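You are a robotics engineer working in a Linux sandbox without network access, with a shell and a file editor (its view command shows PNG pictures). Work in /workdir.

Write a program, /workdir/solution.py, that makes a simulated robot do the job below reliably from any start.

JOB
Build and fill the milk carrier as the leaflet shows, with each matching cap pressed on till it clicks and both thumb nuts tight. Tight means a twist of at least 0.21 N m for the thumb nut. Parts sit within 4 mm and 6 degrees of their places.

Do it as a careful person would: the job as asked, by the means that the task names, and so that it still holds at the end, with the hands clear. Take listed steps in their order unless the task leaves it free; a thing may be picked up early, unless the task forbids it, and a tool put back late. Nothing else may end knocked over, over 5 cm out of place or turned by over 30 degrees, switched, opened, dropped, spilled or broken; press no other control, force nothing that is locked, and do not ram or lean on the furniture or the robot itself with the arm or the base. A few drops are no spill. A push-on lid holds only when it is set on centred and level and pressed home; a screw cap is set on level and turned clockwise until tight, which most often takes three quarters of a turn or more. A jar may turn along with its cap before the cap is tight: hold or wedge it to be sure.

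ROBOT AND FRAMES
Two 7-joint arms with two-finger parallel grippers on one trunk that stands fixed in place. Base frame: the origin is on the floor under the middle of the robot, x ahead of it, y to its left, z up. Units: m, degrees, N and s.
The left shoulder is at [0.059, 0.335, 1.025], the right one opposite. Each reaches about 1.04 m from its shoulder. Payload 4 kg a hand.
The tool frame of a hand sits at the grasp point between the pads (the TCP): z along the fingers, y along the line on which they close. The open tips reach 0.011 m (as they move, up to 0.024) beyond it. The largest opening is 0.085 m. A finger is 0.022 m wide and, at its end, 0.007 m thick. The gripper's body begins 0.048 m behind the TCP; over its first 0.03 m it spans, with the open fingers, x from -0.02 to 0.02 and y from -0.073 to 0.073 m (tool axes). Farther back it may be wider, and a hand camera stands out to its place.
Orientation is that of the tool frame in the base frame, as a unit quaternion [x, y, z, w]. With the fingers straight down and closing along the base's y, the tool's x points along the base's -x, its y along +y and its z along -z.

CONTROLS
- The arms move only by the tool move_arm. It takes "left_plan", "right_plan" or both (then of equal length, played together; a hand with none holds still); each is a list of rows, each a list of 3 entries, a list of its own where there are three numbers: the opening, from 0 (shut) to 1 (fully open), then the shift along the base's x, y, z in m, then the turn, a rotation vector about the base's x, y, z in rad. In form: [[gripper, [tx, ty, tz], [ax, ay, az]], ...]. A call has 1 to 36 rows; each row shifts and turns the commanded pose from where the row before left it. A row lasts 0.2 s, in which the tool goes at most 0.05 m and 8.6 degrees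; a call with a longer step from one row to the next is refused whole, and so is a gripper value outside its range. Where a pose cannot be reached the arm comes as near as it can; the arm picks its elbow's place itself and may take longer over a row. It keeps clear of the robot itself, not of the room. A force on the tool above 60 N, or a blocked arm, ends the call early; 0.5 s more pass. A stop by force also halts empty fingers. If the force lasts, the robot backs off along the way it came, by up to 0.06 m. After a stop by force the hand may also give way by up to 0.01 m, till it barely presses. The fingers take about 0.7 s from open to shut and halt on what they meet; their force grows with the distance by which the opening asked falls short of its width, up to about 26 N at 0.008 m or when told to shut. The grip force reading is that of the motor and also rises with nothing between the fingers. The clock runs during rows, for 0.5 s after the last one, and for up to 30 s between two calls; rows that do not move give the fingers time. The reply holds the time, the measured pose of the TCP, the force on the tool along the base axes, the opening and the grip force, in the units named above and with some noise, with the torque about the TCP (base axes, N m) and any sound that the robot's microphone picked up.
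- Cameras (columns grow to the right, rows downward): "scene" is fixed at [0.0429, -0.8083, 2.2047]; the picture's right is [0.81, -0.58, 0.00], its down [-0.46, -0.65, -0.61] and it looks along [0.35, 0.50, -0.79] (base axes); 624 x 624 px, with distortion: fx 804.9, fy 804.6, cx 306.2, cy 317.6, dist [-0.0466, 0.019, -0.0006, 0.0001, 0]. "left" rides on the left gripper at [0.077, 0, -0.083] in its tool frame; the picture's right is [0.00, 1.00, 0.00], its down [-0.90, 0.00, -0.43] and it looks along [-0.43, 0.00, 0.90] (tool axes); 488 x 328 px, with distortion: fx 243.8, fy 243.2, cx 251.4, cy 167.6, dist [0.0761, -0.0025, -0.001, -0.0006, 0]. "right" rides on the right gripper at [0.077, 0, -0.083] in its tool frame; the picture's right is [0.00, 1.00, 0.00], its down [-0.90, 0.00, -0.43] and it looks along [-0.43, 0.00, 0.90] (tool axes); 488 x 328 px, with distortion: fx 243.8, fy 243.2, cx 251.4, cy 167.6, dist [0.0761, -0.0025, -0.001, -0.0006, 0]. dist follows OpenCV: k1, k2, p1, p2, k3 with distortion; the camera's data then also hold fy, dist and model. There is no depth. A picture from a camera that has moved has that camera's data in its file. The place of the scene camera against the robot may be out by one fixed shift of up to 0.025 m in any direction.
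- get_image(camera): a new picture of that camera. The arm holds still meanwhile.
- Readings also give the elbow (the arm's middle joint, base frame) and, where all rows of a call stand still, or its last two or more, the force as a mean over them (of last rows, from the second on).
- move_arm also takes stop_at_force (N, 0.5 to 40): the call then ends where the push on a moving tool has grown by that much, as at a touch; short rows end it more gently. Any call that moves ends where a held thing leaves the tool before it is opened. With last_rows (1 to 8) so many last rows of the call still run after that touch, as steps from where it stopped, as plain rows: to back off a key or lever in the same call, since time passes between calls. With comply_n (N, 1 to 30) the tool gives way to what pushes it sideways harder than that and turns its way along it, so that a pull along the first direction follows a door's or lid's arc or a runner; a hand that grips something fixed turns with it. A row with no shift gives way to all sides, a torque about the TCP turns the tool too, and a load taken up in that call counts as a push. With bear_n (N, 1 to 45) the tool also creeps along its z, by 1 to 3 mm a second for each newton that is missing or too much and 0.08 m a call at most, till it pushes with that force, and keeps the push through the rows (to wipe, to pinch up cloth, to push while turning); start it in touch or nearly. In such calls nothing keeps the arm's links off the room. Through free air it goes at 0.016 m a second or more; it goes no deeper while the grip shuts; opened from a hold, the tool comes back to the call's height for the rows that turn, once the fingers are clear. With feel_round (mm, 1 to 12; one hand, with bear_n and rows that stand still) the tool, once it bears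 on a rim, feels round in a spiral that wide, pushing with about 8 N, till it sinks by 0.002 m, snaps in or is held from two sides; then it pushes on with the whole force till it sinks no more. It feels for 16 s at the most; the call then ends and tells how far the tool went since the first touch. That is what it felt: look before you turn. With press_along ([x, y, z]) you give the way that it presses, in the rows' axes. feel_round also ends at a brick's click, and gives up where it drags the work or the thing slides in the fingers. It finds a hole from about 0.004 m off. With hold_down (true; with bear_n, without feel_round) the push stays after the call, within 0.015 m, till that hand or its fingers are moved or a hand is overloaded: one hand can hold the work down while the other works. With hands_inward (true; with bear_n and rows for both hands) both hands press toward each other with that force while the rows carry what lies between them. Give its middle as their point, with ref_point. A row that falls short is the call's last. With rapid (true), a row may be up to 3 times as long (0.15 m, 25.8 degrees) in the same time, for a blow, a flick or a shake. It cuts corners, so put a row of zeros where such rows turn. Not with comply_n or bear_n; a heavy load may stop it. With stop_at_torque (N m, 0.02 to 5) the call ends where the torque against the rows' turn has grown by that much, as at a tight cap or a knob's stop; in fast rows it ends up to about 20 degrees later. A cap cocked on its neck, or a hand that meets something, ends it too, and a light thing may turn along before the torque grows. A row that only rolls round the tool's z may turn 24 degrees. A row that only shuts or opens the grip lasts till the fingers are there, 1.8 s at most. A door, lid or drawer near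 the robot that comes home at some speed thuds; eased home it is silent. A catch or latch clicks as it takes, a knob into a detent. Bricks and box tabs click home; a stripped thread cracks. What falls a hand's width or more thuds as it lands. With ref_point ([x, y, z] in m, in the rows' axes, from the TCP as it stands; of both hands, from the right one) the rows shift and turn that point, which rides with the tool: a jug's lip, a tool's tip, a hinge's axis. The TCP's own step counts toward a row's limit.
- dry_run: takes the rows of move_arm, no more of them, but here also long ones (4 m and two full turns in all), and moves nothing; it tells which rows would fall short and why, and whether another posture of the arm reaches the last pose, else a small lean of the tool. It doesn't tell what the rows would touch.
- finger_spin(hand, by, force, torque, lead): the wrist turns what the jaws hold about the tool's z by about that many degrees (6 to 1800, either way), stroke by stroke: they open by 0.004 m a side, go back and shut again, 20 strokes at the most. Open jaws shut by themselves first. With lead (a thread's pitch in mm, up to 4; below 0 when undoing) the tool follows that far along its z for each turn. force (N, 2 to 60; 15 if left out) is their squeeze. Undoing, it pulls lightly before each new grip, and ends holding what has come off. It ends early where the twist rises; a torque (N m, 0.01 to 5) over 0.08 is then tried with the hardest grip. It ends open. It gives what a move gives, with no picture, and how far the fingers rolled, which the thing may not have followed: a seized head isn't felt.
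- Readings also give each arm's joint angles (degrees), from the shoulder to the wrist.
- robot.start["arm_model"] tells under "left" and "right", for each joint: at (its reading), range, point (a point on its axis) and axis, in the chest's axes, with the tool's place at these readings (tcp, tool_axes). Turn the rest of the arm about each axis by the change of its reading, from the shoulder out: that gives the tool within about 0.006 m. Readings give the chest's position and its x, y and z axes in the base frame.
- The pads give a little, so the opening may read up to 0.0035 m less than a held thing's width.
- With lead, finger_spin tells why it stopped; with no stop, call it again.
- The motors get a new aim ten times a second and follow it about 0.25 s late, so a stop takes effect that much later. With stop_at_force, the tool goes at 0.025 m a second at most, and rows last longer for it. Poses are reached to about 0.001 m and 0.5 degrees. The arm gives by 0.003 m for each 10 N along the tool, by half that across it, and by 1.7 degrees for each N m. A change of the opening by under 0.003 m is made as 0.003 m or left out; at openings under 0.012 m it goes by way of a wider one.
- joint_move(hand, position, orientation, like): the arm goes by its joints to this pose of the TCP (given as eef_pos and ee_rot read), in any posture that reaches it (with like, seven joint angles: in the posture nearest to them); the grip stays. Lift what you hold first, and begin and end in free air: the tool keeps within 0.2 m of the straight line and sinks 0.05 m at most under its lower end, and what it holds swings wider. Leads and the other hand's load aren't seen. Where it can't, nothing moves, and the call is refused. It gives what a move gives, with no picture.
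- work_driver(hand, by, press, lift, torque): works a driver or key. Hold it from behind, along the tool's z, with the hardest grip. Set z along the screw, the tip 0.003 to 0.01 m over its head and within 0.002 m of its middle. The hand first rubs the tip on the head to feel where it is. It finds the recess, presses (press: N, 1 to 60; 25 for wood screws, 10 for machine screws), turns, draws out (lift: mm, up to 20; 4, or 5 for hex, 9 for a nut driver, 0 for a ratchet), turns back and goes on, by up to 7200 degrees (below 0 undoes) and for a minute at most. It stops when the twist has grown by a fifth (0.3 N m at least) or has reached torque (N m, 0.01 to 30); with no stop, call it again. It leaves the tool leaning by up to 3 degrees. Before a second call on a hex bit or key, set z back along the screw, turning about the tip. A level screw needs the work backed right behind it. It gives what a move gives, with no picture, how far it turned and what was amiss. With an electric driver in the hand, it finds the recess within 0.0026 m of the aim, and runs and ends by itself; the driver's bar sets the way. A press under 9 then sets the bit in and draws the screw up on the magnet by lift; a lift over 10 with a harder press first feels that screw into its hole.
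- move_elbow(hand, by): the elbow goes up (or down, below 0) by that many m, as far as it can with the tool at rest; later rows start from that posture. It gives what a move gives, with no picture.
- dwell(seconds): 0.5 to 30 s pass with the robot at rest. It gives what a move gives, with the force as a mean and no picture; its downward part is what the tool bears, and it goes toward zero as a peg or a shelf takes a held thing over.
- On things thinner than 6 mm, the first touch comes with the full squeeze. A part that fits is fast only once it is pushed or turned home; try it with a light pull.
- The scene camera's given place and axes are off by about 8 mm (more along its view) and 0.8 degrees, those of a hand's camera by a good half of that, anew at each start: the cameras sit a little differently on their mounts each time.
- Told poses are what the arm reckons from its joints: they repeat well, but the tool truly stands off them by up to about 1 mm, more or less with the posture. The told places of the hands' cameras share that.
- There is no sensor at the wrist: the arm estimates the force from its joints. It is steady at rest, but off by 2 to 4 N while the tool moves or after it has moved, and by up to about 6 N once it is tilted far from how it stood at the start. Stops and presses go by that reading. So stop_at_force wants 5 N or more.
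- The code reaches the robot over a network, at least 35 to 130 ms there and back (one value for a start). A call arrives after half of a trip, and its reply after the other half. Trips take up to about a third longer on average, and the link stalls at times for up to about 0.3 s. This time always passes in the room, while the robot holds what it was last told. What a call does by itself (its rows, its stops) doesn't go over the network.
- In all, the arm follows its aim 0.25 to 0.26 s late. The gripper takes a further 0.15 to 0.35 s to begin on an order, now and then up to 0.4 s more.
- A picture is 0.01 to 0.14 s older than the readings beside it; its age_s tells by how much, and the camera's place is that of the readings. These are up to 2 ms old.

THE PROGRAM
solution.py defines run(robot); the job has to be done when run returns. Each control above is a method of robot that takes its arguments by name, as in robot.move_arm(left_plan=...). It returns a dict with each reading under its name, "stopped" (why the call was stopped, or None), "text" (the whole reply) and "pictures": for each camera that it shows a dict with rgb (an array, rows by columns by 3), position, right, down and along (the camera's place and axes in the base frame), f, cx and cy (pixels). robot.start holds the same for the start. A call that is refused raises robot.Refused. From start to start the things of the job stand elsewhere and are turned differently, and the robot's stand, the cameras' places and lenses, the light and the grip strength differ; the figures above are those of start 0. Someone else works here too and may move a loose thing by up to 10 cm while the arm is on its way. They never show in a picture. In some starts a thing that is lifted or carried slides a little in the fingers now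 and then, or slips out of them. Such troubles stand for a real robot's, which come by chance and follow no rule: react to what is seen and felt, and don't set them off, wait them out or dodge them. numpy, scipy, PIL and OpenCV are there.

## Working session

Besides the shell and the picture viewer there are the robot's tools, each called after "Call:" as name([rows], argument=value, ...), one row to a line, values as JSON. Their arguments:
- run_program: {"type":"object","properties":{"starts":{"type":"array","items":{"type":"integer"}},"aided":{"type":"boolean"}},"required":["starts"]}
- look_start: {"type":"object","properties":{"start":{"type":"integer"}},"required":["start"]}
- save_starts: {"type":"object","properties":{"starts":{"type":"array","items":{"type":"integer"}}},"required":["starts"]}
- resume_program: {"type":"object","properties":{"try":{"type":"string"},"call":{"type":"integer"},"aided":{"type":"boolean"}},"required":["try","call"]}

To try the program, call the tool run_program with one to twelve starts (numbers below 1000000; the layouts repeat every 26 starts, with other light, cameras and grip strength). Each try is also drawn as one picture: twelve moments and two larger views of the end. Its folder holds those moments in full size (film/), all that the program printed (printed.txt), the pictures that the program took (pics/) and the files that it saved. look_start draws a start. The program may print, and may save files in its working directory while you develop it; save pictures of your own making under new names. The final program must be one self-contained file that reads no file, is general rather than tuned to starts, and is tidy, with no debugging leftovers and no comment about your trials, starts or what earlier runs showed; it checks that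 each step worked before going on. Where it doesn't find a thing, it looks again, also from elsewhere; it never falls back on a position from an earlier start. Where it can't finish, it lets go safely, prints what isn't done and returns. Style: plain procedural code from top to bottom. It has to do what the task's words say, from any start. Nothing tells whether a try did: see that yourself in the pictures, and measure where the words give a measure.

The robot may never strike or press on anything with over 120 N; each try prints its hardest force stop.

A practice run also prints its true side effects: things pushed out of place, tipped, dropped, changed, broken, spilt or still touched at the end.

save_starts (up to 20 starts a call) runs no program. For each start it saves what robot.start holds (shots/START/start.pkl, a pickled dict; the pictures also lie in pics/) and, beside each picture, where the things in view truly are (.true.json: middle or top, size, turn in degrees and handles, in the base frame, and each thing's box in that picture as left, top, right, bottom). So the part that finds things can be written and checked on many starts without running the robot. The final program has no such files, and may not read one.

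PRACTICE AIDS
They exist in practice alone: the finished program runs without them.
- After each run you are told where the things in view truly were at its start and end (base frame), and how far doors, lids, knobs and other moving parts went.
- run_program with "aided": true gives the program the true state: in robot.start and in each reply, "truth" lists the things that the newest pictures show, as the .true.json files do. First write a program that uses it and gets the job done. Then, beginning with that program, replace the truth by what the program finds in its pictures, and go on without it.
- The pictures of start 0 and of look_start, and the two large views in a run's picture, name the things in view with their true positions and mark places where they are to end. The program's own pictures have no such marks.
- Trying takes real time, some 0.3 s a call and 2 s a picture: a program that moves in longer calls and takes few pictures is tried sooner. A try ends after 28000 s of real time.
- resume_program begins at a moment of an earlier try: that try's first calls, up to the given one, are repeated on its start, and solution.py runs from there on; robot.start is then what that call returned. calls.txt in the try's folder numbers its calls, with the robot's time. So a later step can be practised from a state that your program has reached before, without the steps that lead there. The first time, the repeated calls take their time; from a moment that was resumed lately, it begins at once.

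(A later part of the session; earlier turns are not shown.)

Call:
run_program(starts=[1,2,4,5,6,7,9,10,11,12,13,14], aided=true)

```text
start 1: the program ran to its end; ended at 45 s after 25 calls; force stops 0; side effects: none; picture: runs/012_start1/film.png
truly, at the start (base frame, m): carrier floor middle [0.714, -0.01, 0.844], turned -94.0 degrees; end board middle [0.765, 0.395, 0.835], turned -95.0 degrees; side board middle [0.757, 0.304, 0.78], turned -5.0 degrees; short divider middle [0.749, 0.198, 0.775], turned -95.0 degrees; freezer block middle [0.537, 0.012, 0.792], turned -137.0 degrees; end board middle [0.761, 0.347, 0.835], turned -95.0 degrees; side board middle [0.755, 0.27, 0.78], turned -5.0 degrees; short divider middle [0.746, 0.167, 0.775], turned -95.0 degrees; freezer block middle [0.756, -0.21, 0.792], turned 126.0 degrees; long divider middle [0.752, 0.234, 0.775], turned -5.0 degrees; handle bar middle [0.861, -0.057, 0.748], turned -92.0 degrees; plain milk bottle middle [0.632, -0.219, 0.81], turned -82.0 degrees; cacao milk bottle middle [0.566, -0.312, 0.81], turned 36.0 degrees; cacao milk bottle middle [0.806, -0.325, 0.81], turned -79.0 degrees; plain milk bottle middle [0.644, -0.402, 0.81], turned -4.0 degrees; thumb nut middle [0.569, 0.09, 0.748], turned -23.0 degrees
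truly, at the end (base frame, m): carrier floor middle [0.714, -0.01, 0.844], turned -94.0 degrees; end board middle [0.765, 0.395, 0.835], turned -95.0 degrees; side board middle [0.757, 0.304, 0.78], turned -5.0 degrees; short divider middle [0.749, 0.198, 0.775], turned -95.0 degrees; freezer block middle [0.537, 0.012, 0.792], turned -137.0 degrees; end board middle [0.761, 0.347, 0.835], turned -95.0 degrees; side board middle [0.755, 0.27, 0.78], turned -5.0 degrees; short divider middle [0.746, 0.167, 0.775], turned -95.0 degrees; freezer block middle [0.756, -0.21, 0.792], turned 126.0 degrees; long divider middle [0.752, 0.234, 0.775], turned -5.0 degrees; handle bar middle [0.861, -0.057, 0.748], turned -92.0 degrees; plain milk bottle middle [0.632, -0.219, 0.81], turned -82.0 degrees; cacao milk bottle middle [0.566, -0.312, 0.81], turned 36.0 degrees; cacao milk bottle middle [0.806, -0.325, 0.81], turned -79.0 degrees; plain milk bottle middle [0.644, -0.402, 0.81], turned -4.0 degrees; thumb nut middle [0.569, 0.09, 0.748], turned -23.0 degrees

start 2: the program ran to its end; ended at 44 s after 25 calls; force stops 0; side effects: none; picture: runs/012_start2/film.png
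truly, at the start (base frame, m): carrier floor middle [0.709, -0.08, 0.844], turned -89.0 degrees; end board middle [0.696, 0.335, 0.835], turned -88.0 degrees; side board middle [0.699, 0.244, 0.78], turned 2.0 degrees; short divider middle [0.703, 0.139, 0.775], turned -88.0 degrees; freezer block middle [0.574, -0.255, 0.792], turned 35.0 degrees; end board middle [0.698, 0.287, 0.835], turned -88.0 degrees; side board middle [0.701, 0.21, 0.78], turned 2.0 degrees; short divider middle [0.704, 0.107, 0.775], turned -88.0 degrees; freezer block middle [0.683, -0.357, 0.792], turned 18.0 degrees; long divider middle [0.702, 0.175, 0.775], turned 2.0 degrees; handle bar middle [0.882, -0.102, 0.748], turned -93.0 degrees; plain milk bottle middle [0.77, -0.306, 0.81], turned -171.0 degrees; cacao milk bottle middle [0.675, -0.448, 0.81], turned 50.0 degrees; cacao milk bottle middle [0.574, -0.391, 0.81], turned -102.0 degrees; plain milk bottle middle [0.559, -0.495, 0.81], turned 145.0 degrees; thumb nut middle [0.503, -0.208, 0.748], turned 30.0 degrees
truly, at the end (base frame, m): carrier floor middle [0.709, -0.08, 0.844], turned -89.0 degrees; end board middle [0.696, 0.335, 0.835], turned -88.0 degrees; side board middle [0.699, 0.244, 0.78], turned 2.0 degrees; short divider middle [0.703, 0.139, 0.775], turned -88.0 degrees; freezer block middle [0.574, -0.255, 0.792], turned 35.0 degrees; end board middle [0.698, 0.287, 0.835], turned -88.0 degrees; side board middle [0.701, 0.21, 0.78], turned 2.0 degrees; short divider middle [0.704, 0.107, 0.775], turned -88.0 degrees; freezer block middle [0.683, -0.357, 0.792], turned 18.0 degrees; long divider middle [0.702, 0.175, 0.775], turned 2.0 degrees; handle bar middle [0.882, -0.102, 0.748], turned -93.0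 degrees; plain milk bottle middle [0.77, -0.306, 0.81], turned -171.0 degrees; cacao milk bottle middle [0.675, -0.448, 0.81], turned 50.0 degrees; cacao milk bottle middle [0.574, -0.391, 0.81], turned -102.0 degrees; plain milk bottle middle [0.559, -0.495, 0.81], turned 145.0 degrees; thumb nut middle [0.503, -0.208, 0.748], turned 30.0 degrees

start 4: the program ran to its end; ended at 46 s after 25 calls; force stops 0; side effects: none; picture: runs/012_start4/film.png
truly, at the start (base frame, m): carrier floor middle [0.703, -0.03, 0.844], turned -90.0 degrees; end board middle [0.712, 0.362, 0.835], turned -90.0 degrees; side board middle [0.712, 0.271, 0.78], turned 0.0 degrees; short divider middle [0.712, 0.165, 0.775], turned -90.0 degrees; freezer block middle [0.876, -0.352, 0.792], turned 8.0 degrees; end board middle [0.712, 0.314, 0.835], turned -90.0 degrees; side board middle [0.712, 0.237, 0.78], turned 0.0 degrees; short divider middle [0.712, 0.133, 0.775], turned -90.0 degrees; freezer block middle [0.548, -0.04, 0.792], turned 99.0 degrees; long divider middle [0.712, 0.201, 0.775], turned 0.0 degrees; handle bar middle [0.848, -0.032, 0.748], turned -85.0 degrees; plain milk bottle middle [0.71, -0.242, 0.81], turned 12.0 degrees; cacao milk bottle middle [0.532, -0.351, 0.81], turned -94.0 degrees; cacao milk bottle middle [0.735, -0.329, 0.81], turned 101.0 degrees; plain milk bottle middle [0.857, -0.214, 0.81], turned -87.0 degrees; thumb nut middle [0.621, -0.232, 0.748], turned -72.0 degrees
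truly, at the end (base frame, m): carrier floor middle [0.703, -0.03, 0.844], turned -90.0 degrees; end board middle [0.712, 0.362, 0.835], turned -90.0 degrees; side board middle [0.712, 0.271, 0.78], turned 0.0 degrees; short divider middle [0.712, 0.165, 0.775], turned -90.0 degrees; freezer block middle [0.876, -0.352, 0.792], turned 8.0 degrees; end board middle [0.712, 0.314, 0.835], turned -90.0 degrees; side board middle [0.712, 0.237, 0.78], turned 0.0 degrees; short divider middle [0.712, 0.133, 0.775], turned -90.0 degrees; freezer block middle [0.548, -0.04, 0.792], turned 99.0 degrees; long divider middle [0.712, 0.201, 0.775], turned 0.0 degrees; handle bar middle [0.848, -0.032, 0.748], turned -85.0 degrees; plain milk bottle middle [0.71, -0.242, 0.81], turned 12.0 degrees; cacao milk bottle middle [0.532, -0.351, 0.81], turned -94.0 degrees; cacao milk bottle middle [0.735, -0.329, 0.81], turned 101.0 degrees; plain milk bottle middle [0.857, -0.214, 0.81], turned -87.0 degrees; thumb nut middle [0.621, -0.232, 0.748], turned -72.0 degrees

start 5: the program ran to its end; ended at 44 s after 25 calls; force stops 0; side effects: none; picture: runs/012_start5/film.png
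truly, at the start (base frame, m): carrier floor middle [0.697, 0.037, 0.844], turned -95.0 degrees; end board middle [0.75, 0.464, 0.835], turned -89.0 degrees; side board middle [0.752, 0.373, 0.78], turned 1.0 degrees; short divider middle [0.754, 0.267, 0.775], turned -89.0 degrees; freezer block middle [0.547, -0.143, 0.792], turned -133.0 degrees; end board middle [0.751, 0.416, 0.835], turned -89.0 degrees; side board middle [0.753, 0.339, 0.78], turned 1.0 degrees; short divider middle [0.755, 0.235, 0.775], turned -89.0 degrees; freezer block middle [0.793, -0.359, 0.792], turned 179.0 degrees; long divider middle [0.753, 0.303, 0.775], turned 1.0 degrees; handle bar middle [0.863, -0.011, 0.748], turned -90.0 degrees; plain milk bottle middle [0.564, -0.256, 0.81], turned 41.0 degrees; cacao milk bottle middle [0.68, -0.275, 0.81], turned 78.0 degrees; cacao milk bottle middle [0.887, -0.25, 0.81], turned -128.0 degrees; plain milk bottle middle [0.581, -0.344, 0.81], turned -75.0 degrees; thumb nut middle [0.707, -0.174, 0.748], turned -141.0 degrees
truly, at the end (base frame, m): carrier floor middle [0.697, 0.037, 0.844], turned -95.0 degrees; end board middle [0.75, 0.464, 0.835], turned -89.0 degrees; side board middle [0.752, 0.373, 0.78], turned 1.0 degrees; short divider middle [0.754, 0.267, 0.775], turned -89.0 degrees; freezer block middle [0.547, -0.143, 0.792], turned -133.0 degrees; end board middle [0.751, 0.416, 0.835], turned -89.0 degrees; side board middle [0.753, 0.339, 0.78], turned 1.0 degrees; short divider middle [0.755, 0.235, 0.775], turned -89.0 degrees; freezer block middle [0.793, -0.359, 0.792], turned 179.0 degrees; long divider middle [0.753, 0.303, 0.775], turned 1.0 degrees; handle bar middle [0.863, -0.011, 0.748], turned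 -90.0 degrees; plain milk bottle middle [0.564, -0.256, 0.81], turned 41.0 degrees; cacao milk bottle middle [0.68, -0.275, 0.81], turned 78.0 degrees; cacao milk bottle middle [0.887, -0.25, 0.81], turned -128.0 degrees; plain milk bottle middle [0.581, -0.344, 0.81], turned -75.0 degrees; thumb nut middle [0.707, -0.174, 0.748], turned -141.0 degrees

start 6: the program ran to its end; ended at 45 s after 25 calls; force stops 0; side effects: none; picture: runs/012_start6/film.png
truly, at the start (base frame, m): carrier floor middle [0.703, -0.03, 0.844], turned -90.0 degrees; end board middle [0.686, 0.374, 0.835], turned -89.0 degrees; side board middle [0.687, 0.283, 0.78], turned 1.0 degrees; short divider middle [0.688, 0.177, 0.775], turned -89.0 degrees; freezer block middle [0.542, -0.19, 0.792], turned -37.0 degrees; end board middle [0.686, 0.326, 0.835], turned -89.0 degrees; side board middle [0.687, 0.249, 0.78], turned 1.0 degrees; short divider middle [0.688, 0.145, 0.775], turned -89.0 degrees; freezer block middle [0.764, -0.349, 0.792], turned -78.0 degrees; long divider middle [0.687, 0.213, 0.775], turned 1.0 degrees; handle bar middle [0.831, 0.114, 0.748], turned 95.0 degrees; plain milk bottle middle [0.815, -0.23, 0.81], turned -100.0 degrees; cacao milk bottle middle [0.675, -0.321, 0.81], turned -55.0 degrees; cacao milk bottle middle [0.686, -0.215, 0.81], turned -167.0 degrees; plain milk bottle middle [0.578, -0.359, 0.81], turned -159.0 degrees; thumb nut middle [0.552, -0.047, 0.748], turned 66.0 degrees
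truly, at the end (base frame, m): carrier floor middle [0.703, -0.03, 0.844], turned -90.0 degrees; end board middle [0.686, 0.374, 0.835], turned -89.0 degrees; side board middle [0.687, 0.283, 0.78], turned 1.0 degrees; short divider middle [0.688, 0.177, 0.775], turned -89.0 degrees; freezer block middle [0.542, -0.19, 0.792], turned -37.0 degrees; end board middle [0.686, 0.326, 0.835], turned -89.0 degrees; side board middle [0.687, 0.249, 0.78], turned 1.0 degrees; short divider middle [0.688, 0.145, 0.775], turned -89.0 degrees; freezer block middle [0.764, -0.349, 0.792], turned -78.0 degrees; long divider middle [0.687, 0.213, 0.775], turned 1.0 degrees; handle bar middle [0.831, 0.114, 0.748], turned 95.0 degrees; plain milk bottle middle [0.815, -0.23, 0.81], turned -100.0 degrees; cacao milk bottle middle [0.675, -0.321, 0.81], turned -55.0 degrees; cacao milk bottle middle [0.686, -0.215, 0.81], turned -167.0 degrees; plain milk bottle middle [0.578, -0.359, 0.81], turned -159.0 degrees; thumb nut middle [0.552, -0.047, 0.748], turned 66.0 degrees

start 7: the program ran to its end; ended at 46 s after 25 calls; force stops 0; side effects: none; picture: runs/012_start7/film.png
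truly, at the start (base frame, m): carrier floor middle [0.709, -0.079, 0.844], turned -91.0 degrees; end board middle [0.758, 0.352, 0.835], turned -99.0 degrees; side board middle [0.743, 0.262, 0.78], turned -9.0 degrees; short divider middle [0.726, 0.158, 0.775], turned -99.0 degrees; freezer block middle [0.516, -0.104, 0.792], turned -176.0 degrees; end board middle [0.751, 0.305, 0.835], turned -99.0 degrees; side board middle [0.738, 0.229, 0.78], turned -9.0 degrees; short divider middle [0.721, 0.126, 0.775], turned -99.0 degrees; freezer block middle [0.532, -0.268, 0.792], turned -137.0 degrees; long divider middle [0.732, 0.193, 0.775], turned -9.0 degrees; handle bar middle [0.852, -0.108, 0.748], turned -84.0 degrees; plain milk bottle middle [0.699, -0.263, 0.81], turned -59.0 degrees; cacao milk bottle middle [0.605, -0.426, 0.81], turned 115.0 degrees; cacao milk bottle middle [0.612, -0.279, 0.81], turned -7.0 degrees; plain milk bottle middle [0.839, -0.285, 0.81], turned 86.0 degrees; thumb nut middle [0.577, -0.04, 0.748], turned -168.0 degrees
truly, at the end (base frame, m): carrier floor middle [0.709, -0.079, 0.844], turned -91.0 degrees; end board middle [0.758, 0.352, 0.835], turned -99.0 degrees; side board middle [0.743, 0.262, 0.78], turned -9.0 degrees; short divider middle [0.726, 0.158, 0.775], turned -99.0 degrees; freezer block middle [0.516, -0.104, 0.792], turned -176.0 degrees; end board middle [0.751, 0.305, 0.835], turned -99.0 degrees; side board middle [0.738, 0.229, 0.78], turned -9.0 degrees; short divider middle [0.721, 0.126, 0.775], turned -99.0 degrees; freezer block middle [0.532, -0.268, 0.792], turned -137.0 degrees; long divider middle [0.732, 0.193, 0.775], turned -9.0 degrees; handle bar middle [0.852, -0.108, 0.748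], turned -84.0 degrees; plain milk bottle middle [0.699, -0.263, 0.81], turned -59.0 degrees; cacao milk bottle middle [0.605, -0.426, 0.81], turned 115.0 degrees; cacao milk bottle middle [0.612, -0.279, 0.81], turned -7.0 degrees; plain milk bottle middle [0.839, -0.285, 0.81], turned 86.0 degrees; thumb nut middle [0.577, -0.04, 0.748], turned -168.0 degrees

start 9: the program ran to its end; ended at 45 s after 25 calls; force stops 0; side effects: none; picture: runs/012_start9/film.png
truly, at the start (base frame, m): carrier floor middle [0.689, -0.012, 0.844], turned -77.0 degrees; end board middle [0.708, 0.43, 0.835], turned -90.0 degrees; side board middle [0.708, 0.339, 0.78], turned 0.0 degrees; short divider middle [0.708, 0.233, 0.775], turned -90.0 degrees; freezer block middle [0.527, -0.09, 0.792], turned -75.0 degrees; end board middle [0.708, 0.382, 0.835], turned -90.0 degrees; side board middle [0.708, 0.305, 0.78], turned 0.0 degrees; short divider middle [0.708, 0.201, 0.775], turned -90.0 degrees; freezer block middle [0.584, -0.264, 0.792], turned 82.0 degrees; long divider middle [0.708, 0.269, 0.775], turned 0.0 degrees; handle bar middle [0.851, 0.051, 0.748], turned -83.0 degrees; plain milk bottle middle [0.797, -0.215, 0.81], turned -93.0 degrees; cacao milk bottle middle [0.681, -0.239, 0.81], turned 47.0 degrees; cacao milk bottle middle [0.928, -0.277, 0.81], turned 41.0 degrees; plain milk bottle middle [0.572, -0.349, 0.81], turned -156.0 degrees; thumb nut middle [0.563, 0.179, 0.748], turned 105.0 degrees
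truly, at the end (base frame, m): carrier floor middle [0.689, -0.012, 0.844], turned -77.0 degrees; end board middle [0.708, 0.43, 0.835], turned -90.0 degrees; side board middle [0.708, 0.339, 0.78], turned 0.0 degrees; short divider middle [0.708, 0.233, 0.775], turned -90.0 degrees; freezer block middle [0.527, -0.09, 0.792], turned -75.0 degrees; end board middle [0.708, 0.382, 0.835], turned -90.0 degrees; side board middle [0.708, 0.305, 0.78], turned 0.0 degrees; short divider middle [0.708, 0.201, 0.775], turned -90.0 degrees; freezer block middle [0.584, -0.264, 0.792], turned 82.0 degrees; long divider middle [0.708, 0.269, 0.775], turned 0.0 degrees; handle bar middle [0.851, 0.051, 0.748], turned -83.0 degrees; plain milk bottle middle [0.797, -0.215, 0.81], turned -93.0 degrees; cacao milk bottle middle [0.681, -0.239, 0.81], turned 47.0 degrees; cacao milk bottle middle [0.928, -0.277, 0.81], turned 41.0 degrees; plain milk bottle middle [0.572, -0.349, 0.81], turned -156.0 degrees; thumb nut middle [0.563, 0.179, 0.748], turned 105.0 degrees

start 10: the program ran to its end; ended at 44 s after 25 calls; force stops 0; side effects: none; picture: runs/012_start10/film.png
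truly, at the start (base frame, m): carrier floor middle [0.703, -0.08, 0.844], turned -90.0 degrees; end board middle [0.724, 0.322, 0.835], turned -86.0 degrees; side board middle [0.731, 0.232, 0.78], turned 4.0 degrees; short divider middle [0.738, 0.126, 0.775], turned -86.0 degrees; freezer block middle [0.568, -0.452, 0.792], turned -65.0 degrees; end board middle [0.728, 0.275, 0.835], turned -86.0 degrees; side board middle [0.733, 0.198, 0.78], turned 4.0 degrees; short divider middle [0.74, 0.094, 0.775], turned -86.0 degrees; freezer block middle [0.814, -0.356, 0.792], turned 105.0 degrees; long divider middle [0.736, 0.162, 0.775], turned 4.0 degrees; handle bar middle [0.861, -0.109, 0.748], turned -91.0 degrees; plain milk bottle middle [0.617, -0.377, 0.81], turned -25.0 degrees; cacao milk bottle middle [0.784, -0.281, 0.81], turned 129.0 degrees; cacao milk bottle middle [0.586, -0.268, 0.81], turned -81.0 degrees; plain milk bottle middle [0.708, -0.404, 0.81], turned -80.0 degrees; thumb nut middle [0.517, 0.243, 0.748], turned 69.0 degrees
truly, at the end (base frame, m): carrier floor middle [0.703, -0.08, 0.844], turned -90.0 degrees; end board middle [0.724, 0.322, 0.835], turned -86.0 degrees; side board middle [0.731, 0.232, 0.78], turned 4.0 degrees; short divider middle [0.738, 0.126, 0.775], turned -86.0 degrees; freezer block middle [0.568, -0.452, 0.792], turned -65.0 degrees; end board middle [0.728, 0.275, 0.835], turned -86.0 degrees; side board middle [0.733, 0.198, 0.78], turned 4.0 degrees; short divider middle [0.74, 0.094, 0.775], turned -86.0 degrees; freezer block middle [0.814, -0.356, 0.792], turned 105.0 degrees; long divider middle [0.736, 0.162, 0.775], turned 4.0 degrees; handle bar middle [0.861, -0.109, 0.748], turned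 -91.0 degrees; plain milk bottle middle [0.617, -0.377, 0.81], turned -25.0 degrees; cacao milk bottle middle [0.784, -0.281, 0.81], turned 129.0 degrees; cacao milk bottle middle [0.586, -0.268, 0.81], turned -81.0 degrees; plain milk bottle middle [0.708, -0.404, 0.81], turned -80.0 degrees; thumb nut middle [0.517, 0.243, 0.748], turned 69.0 degrees

start 11: the program ran to its end; ended at 45 s after 25 calls; force stops 0; side effects: none; picture: runs/012_start11/film.png
truly, at the start (base frame, m): carrier floor middle [0.687, 0.031, 0.844], turned -93.0 degrees; end board middle [0.758, 0.435, 0.835], turned -96.0 degrees; side board middle [0.749, 0.344, 0.78], turned -6.0 degrees; short divider middle [0.738, 0.239, 0.775], turned -96.0 degrees; freezer block middle [0.686, -0.182, 0.792], turned 25.0 degrees; end board middle [0.753, 0.387, 0.835], turned -96.0 degrees; side board middle [0.746, 0.31, 0.78], turned -6.0 degrees; short divider middle [0.735, 0.207, 0.775], turned -96.0 degrees; freezer block middle [0.541, -0.104, 0.792], turned -167.0 degrees; long divider middle [0.742, 0.275, 0.775], turned -6.0 degrees; handle bar middle [0.84, 0.031, 0.748], turned -77.0 degrees; plain milk bottle middle [0.792, -0.214, 0.81], turned -178.0 degrees; cacao milk bottle middle [0.865, -0.336, 0.81], turned -51.0 degrees; cacao milk bottle middle [0.541, 0.008, 0.81], turned -25.0 degrees; plain milk bottle middle [0.584, -0.342, 0.81], turned -58.0 degrees; thumb nut middle [0.607, -0.269, 0.748], turned 97.0 degrees
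truly, at the end (base frame, m): carrier floor middle [0.687, 0.031, 0.844], turned -93.0 degrees; end board middle [0.758, 0.435, 0.835], turned -96.0 degrees; side board middle [0.749, 0.344, 0.78], turned -6.0 degrees; short divider middle [0.738, 0.239, 0.775], turned -96.0 degrees; freezer block middle [0.686, -0.182, 0.792], turned 25.0 degrees; end board middle [0.753, 0.387, 0.835], turned -96.0 degrees; side board middle [0.746, 0.31, 0.78], turned -6.0 degrees; short divider middle [0.735, 0.207, 0.775], turned -96.0 degrees; freezer block middle [0.541, -0.104, 0.792], turned -167.0 degrees; long divider middle [0.742, 0.275, 0.775], turned -6.0 degrees; handle bar middle [0.84, 0.031, 0.748], turned -77.0 degrees; plain milk bottle middle [0.792, -0.214, 0.81], turned -178.0 degrees; cacao milk bottle middle [0.865, -0.336, 0.81], turned -51.0 degrees; cacao milk bottle middle [0.541, 0.008, 0.81], turned -25.0 degrees; plain milk bottle middle [0.584, -0.342, 0.81], turned -58.0 degrees; thumb nut middle [0.607, -0.269, 0.748], turned 97.0 degrees

start 12: the program ran to its end; ended at 42 s after 25 calls; force stops 0; side effects: none; picture: runs/012_start12/film.png
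truly, at the start (base frame, m): carrier floor middle [0.441, -0.624, 0.844], turned -135.0 degrees; end board middle [0.778, -0.339, 0.835], turned -131.0 degrees; side board middle [0.718, -0.408, 0.78], turned -41.0 degrees; short divider middle [0.648, -0.487, 0.775], turned -131.0 degrees; freezer block middle [0.234, -0.899, 0.792], turned -151.0 degrees; end board middle [0.746, -0.375, 0.835], turned -131.0 degrees; side board middle [0.695, -0.433, 0.78], turned -41.0 degrees; short divider middle [0.627, -0.512, 0.775], turned -131.0 degrees; freezer block middle [0.192, -0.628, 0.792], turned 6.0 degrees; long divider middle [0.672, -0.46, 0.775], turned -41.0 degrees; handle bar middle [0.557, -0.689, 0.748], turned -129.0 degrees; plain milk bottle middle [0.363, -0.475, 0.81], turned -80.0 degrees; cacao milk bottle middle [0.145, -0.732, 0.81], turned -88.0 degrees; cacao milk bottle middle [0.333, -0.808, 0.81], turned -107.0 degrees; plain milk bottle middle [0.281, -0.55, 0.81], turned 119.0 degrees; thumb nut middle [0.424, -0.433, 0.748], turned 126.0 degrees
truly, at the end (base frame, m): carrier floor middle [0.441, -0.624, 0.844], turned -135.0 degrees; end board middle [0.778, -0.339, 0.835], turned -131.0 degrees; side board middle [0.718, -0.408, 0.78], turned -41.0 degrees; short divider middle [0.648, -0.487, 0.775], turned -131.0 degrees; freezer block middle [0.234, -0.899, 0.792], turned -151.0 degrees; end board middle [0.746, -0.375, 0.835], turned -131.0 degrees; side board middle [0.695, -0.433, 0.78], turned -41.0 degrees; short divider middle [0.627, -0.512, 0.775], turned -131.0 degrees; freezer block middle [0.192, -0.628, 0.792], turned 6.0 degrees; long divider middle [0.672, -0.46, 0.775], turned -41.0 degrees; handle bar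 middle [0.557, -0.689, 0.748], turned -129.0 degrees; plain milk bottle middle [0.363, -0.475, 0.81], turned -80.0 degrees; cacao milk bottle middle [0.145, -0.732, 0.81], turned -88.0 degrees; cacao milk bottle middle [0.333, -0.808, 0.81], turned -107.0 degrees; plain milk bottle middle [0.281, -0.55, 0.81], turned 119.0 degrees; thumb nut middle [0.424, -0.433, 0.748], turned 126.0 degrees
left cal fell short
left cal fell short

start 13: the program ran to its end; ended at 46 s after 25 calls; force stops 0; side effects: none; picture: runs/012_start13/film.png
truly, at the start (base frame, m): carrier floor middle [0.71, -0.079, 0.844], turned -90.0 degrees; end board middle [0.756, 0.333, 0.835], turned -99.0 degrees; side board middle [0.742, 0.243, 0.78], turned -9.0 degrees; short divider middle [0.725, 0.138, 0.775], turned -99.0 degrees; freezer block middle [0.758, -0.266, 0.792], turned -150.0 degrees; end board middle [0.749, 0.285, 0.835], turned -99.0 degrees; side board middle [0.737, 0.21, 0.78], turned -9.0 degrees; short divider middle [0.72, 0.107, 0.775], turned -99.0 degrees; freezer block middle [0.634, -0.35, 0.792], turned 71.0 degrees; long divider middle [0.731, 0.174, 0.775], turned -9.0 degrees; handle bar middle [0.866, -0.07, 0.748], turned -90.0 degrees; plain milk bottle middle [0.604, -0.477, 0.81], turned -147.0 degrees; cacao milk bottle middle [0.588, -0.273, 0.81], turned -157.0 degrees; cacao milk bottle middle [0.725, -0.4, 0.81], turned -62.0 degrees; plain milk bottle middle [0.828, -0.275, 0.81], turned 176.0 degrees; thumb nut middle [0.566, 0.18, 0.748], turned 102.0 degrees
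truly, at the end (base frame, m): carrier floor middle [0.71, -0.079, 0.844], turned -90.0 degrees; end board middle [0.756, 0.333, 0.835], turned -99.0 degrees; side board middle [0.742, 0.243, 0.78], turned -9.0 degrees; short divider middle [0.725, 0.138, 0.775], turned -99.0 degrees; freezer block middle [0.758, -0.266, 0.792], turned -150.0 degrees; end board middle [0.749, 0.285, 0.835], turned -99.0 degrees; side board middle [0.737, 0.21, 0.78], turned -9.0 degrees; short divider middle [0.72, 0.107, 0.775], turned -99.0 degrees; freezer block middle [0.634, -0.35, 0.792], turned 71.0 degrees; long divider middle [0.731, 0.174, 0.775], turned -9.0 degrees; handle bar middle [0.866, -0.07, 0.748], turned -90.0 degrees; plain milk bottle middle [0.604, -0.477, 0.81], turned -147.0 degrees; cacao milk bottle middle [0.588, -0.273, 0.81], turned -157.0 degrees; cacao milk bottle middle [0.725, -0.4, 0.81], turned -62.0 degrees; plain milk bottle middle [0.828, -0.275, 0.81], turned 176.0 degrees; thumb nut middle [0.566, 0.18, 0.748], turned 102.0 degrees

start 14: the program ran to its end; ended at 43 s after 25 calls; force stops 0; side effects: none; picture: runs/012_start14/film.png
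truly, at the start (base frame, m): carrier floor middle [0.693, -0.092, 0.844], turned -89.0 degrees; end board middle [0.769, 0.322, 0.835], turned -99.0 degrees; side board middle [0.756, 0.232, 0.78], turned -9.0 degrees; short divider middle [0.74, 0.127, 0.775], turned -99.0 degrees; freezer block middle [0.564, -0.258, 0.792], turned -160.0 degrees; end board middle [0.762, 0.275, 0.835], turned -99.0 degrees; side board middle [0.751, 0.199, 0.78], turned -9.0 degrees; short divider middle [0.735, 0.096, 0.775], turned -99.0 degrees; freezer block middle [0.809, -0.264, 0.792], turned 160.0 degrees; long divider middle [0.745, 0.163, 0.775], turned -9.0 degrees; handle bar middle [0.835, -0.086, 0.748], turned -103.0 degrees; plain milk bottle middle [0.559, -0.457, 0.81], turned -96.0 degrees; cacao milk bottle middle [0.682, -0.268, 0.81], turned 74.0 degrees; cacao milk bottle middle [0.758, -0.381, 0.81], turned -103.0 degrees; plain milk bottle middle [0.846, -0.415, 0.81], turned -45.0 degrees; thumb nut middle [0.555, 0.087, 0.748], turned -87.0 degrees
truly, at the end (base frame, m): carrier floor middle [0.693, -0.092, 0.844], turned -89.0 degrees; end board middle [0.769, 0.322, 0.835], turned -99.0 degrees; side board middle [0.756, 0.232, 0.78], turned -9.0 degrees; short divider middle [0.74, 0.127, 0.775], turned -99.0 degrees; freezer block middle [0.564, -0.258, 0.792], turned -160.0 degrees; end board middle [0.762, 0.275, 0.835], turned -99.0 degrees; side board middle [0.751, 0.199, 0.78], turned -9.0 degrees; short divider middle [0.735, 0.096, 0.775], turned -99.0 degrees; freezer block middle [0.809, -0.264, 0.792], turned 160.0 degrees; long divider middle [0.745, 0.163, 0.775], turned -9.0 degrees; handle bar middle [0.835, -0.086, 0.748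], turned -103.0 degrees; plain milk bottle middle [0.559, -0.457, 0.81], turned -96.0 degrees; cacao milk bottle middle [0.682, -0.268, 0.81], turned 74.0 degrees; cacao milk bottle middle [0.758, -0.381, 0.81], turned -103.0 degrees; plain milk bottle middle [0.846, -0.415, 0.81], turned -45.0 degrees; thumb nut middle [0.555, 0.087, 0.748], turned -87.0 degrees
```

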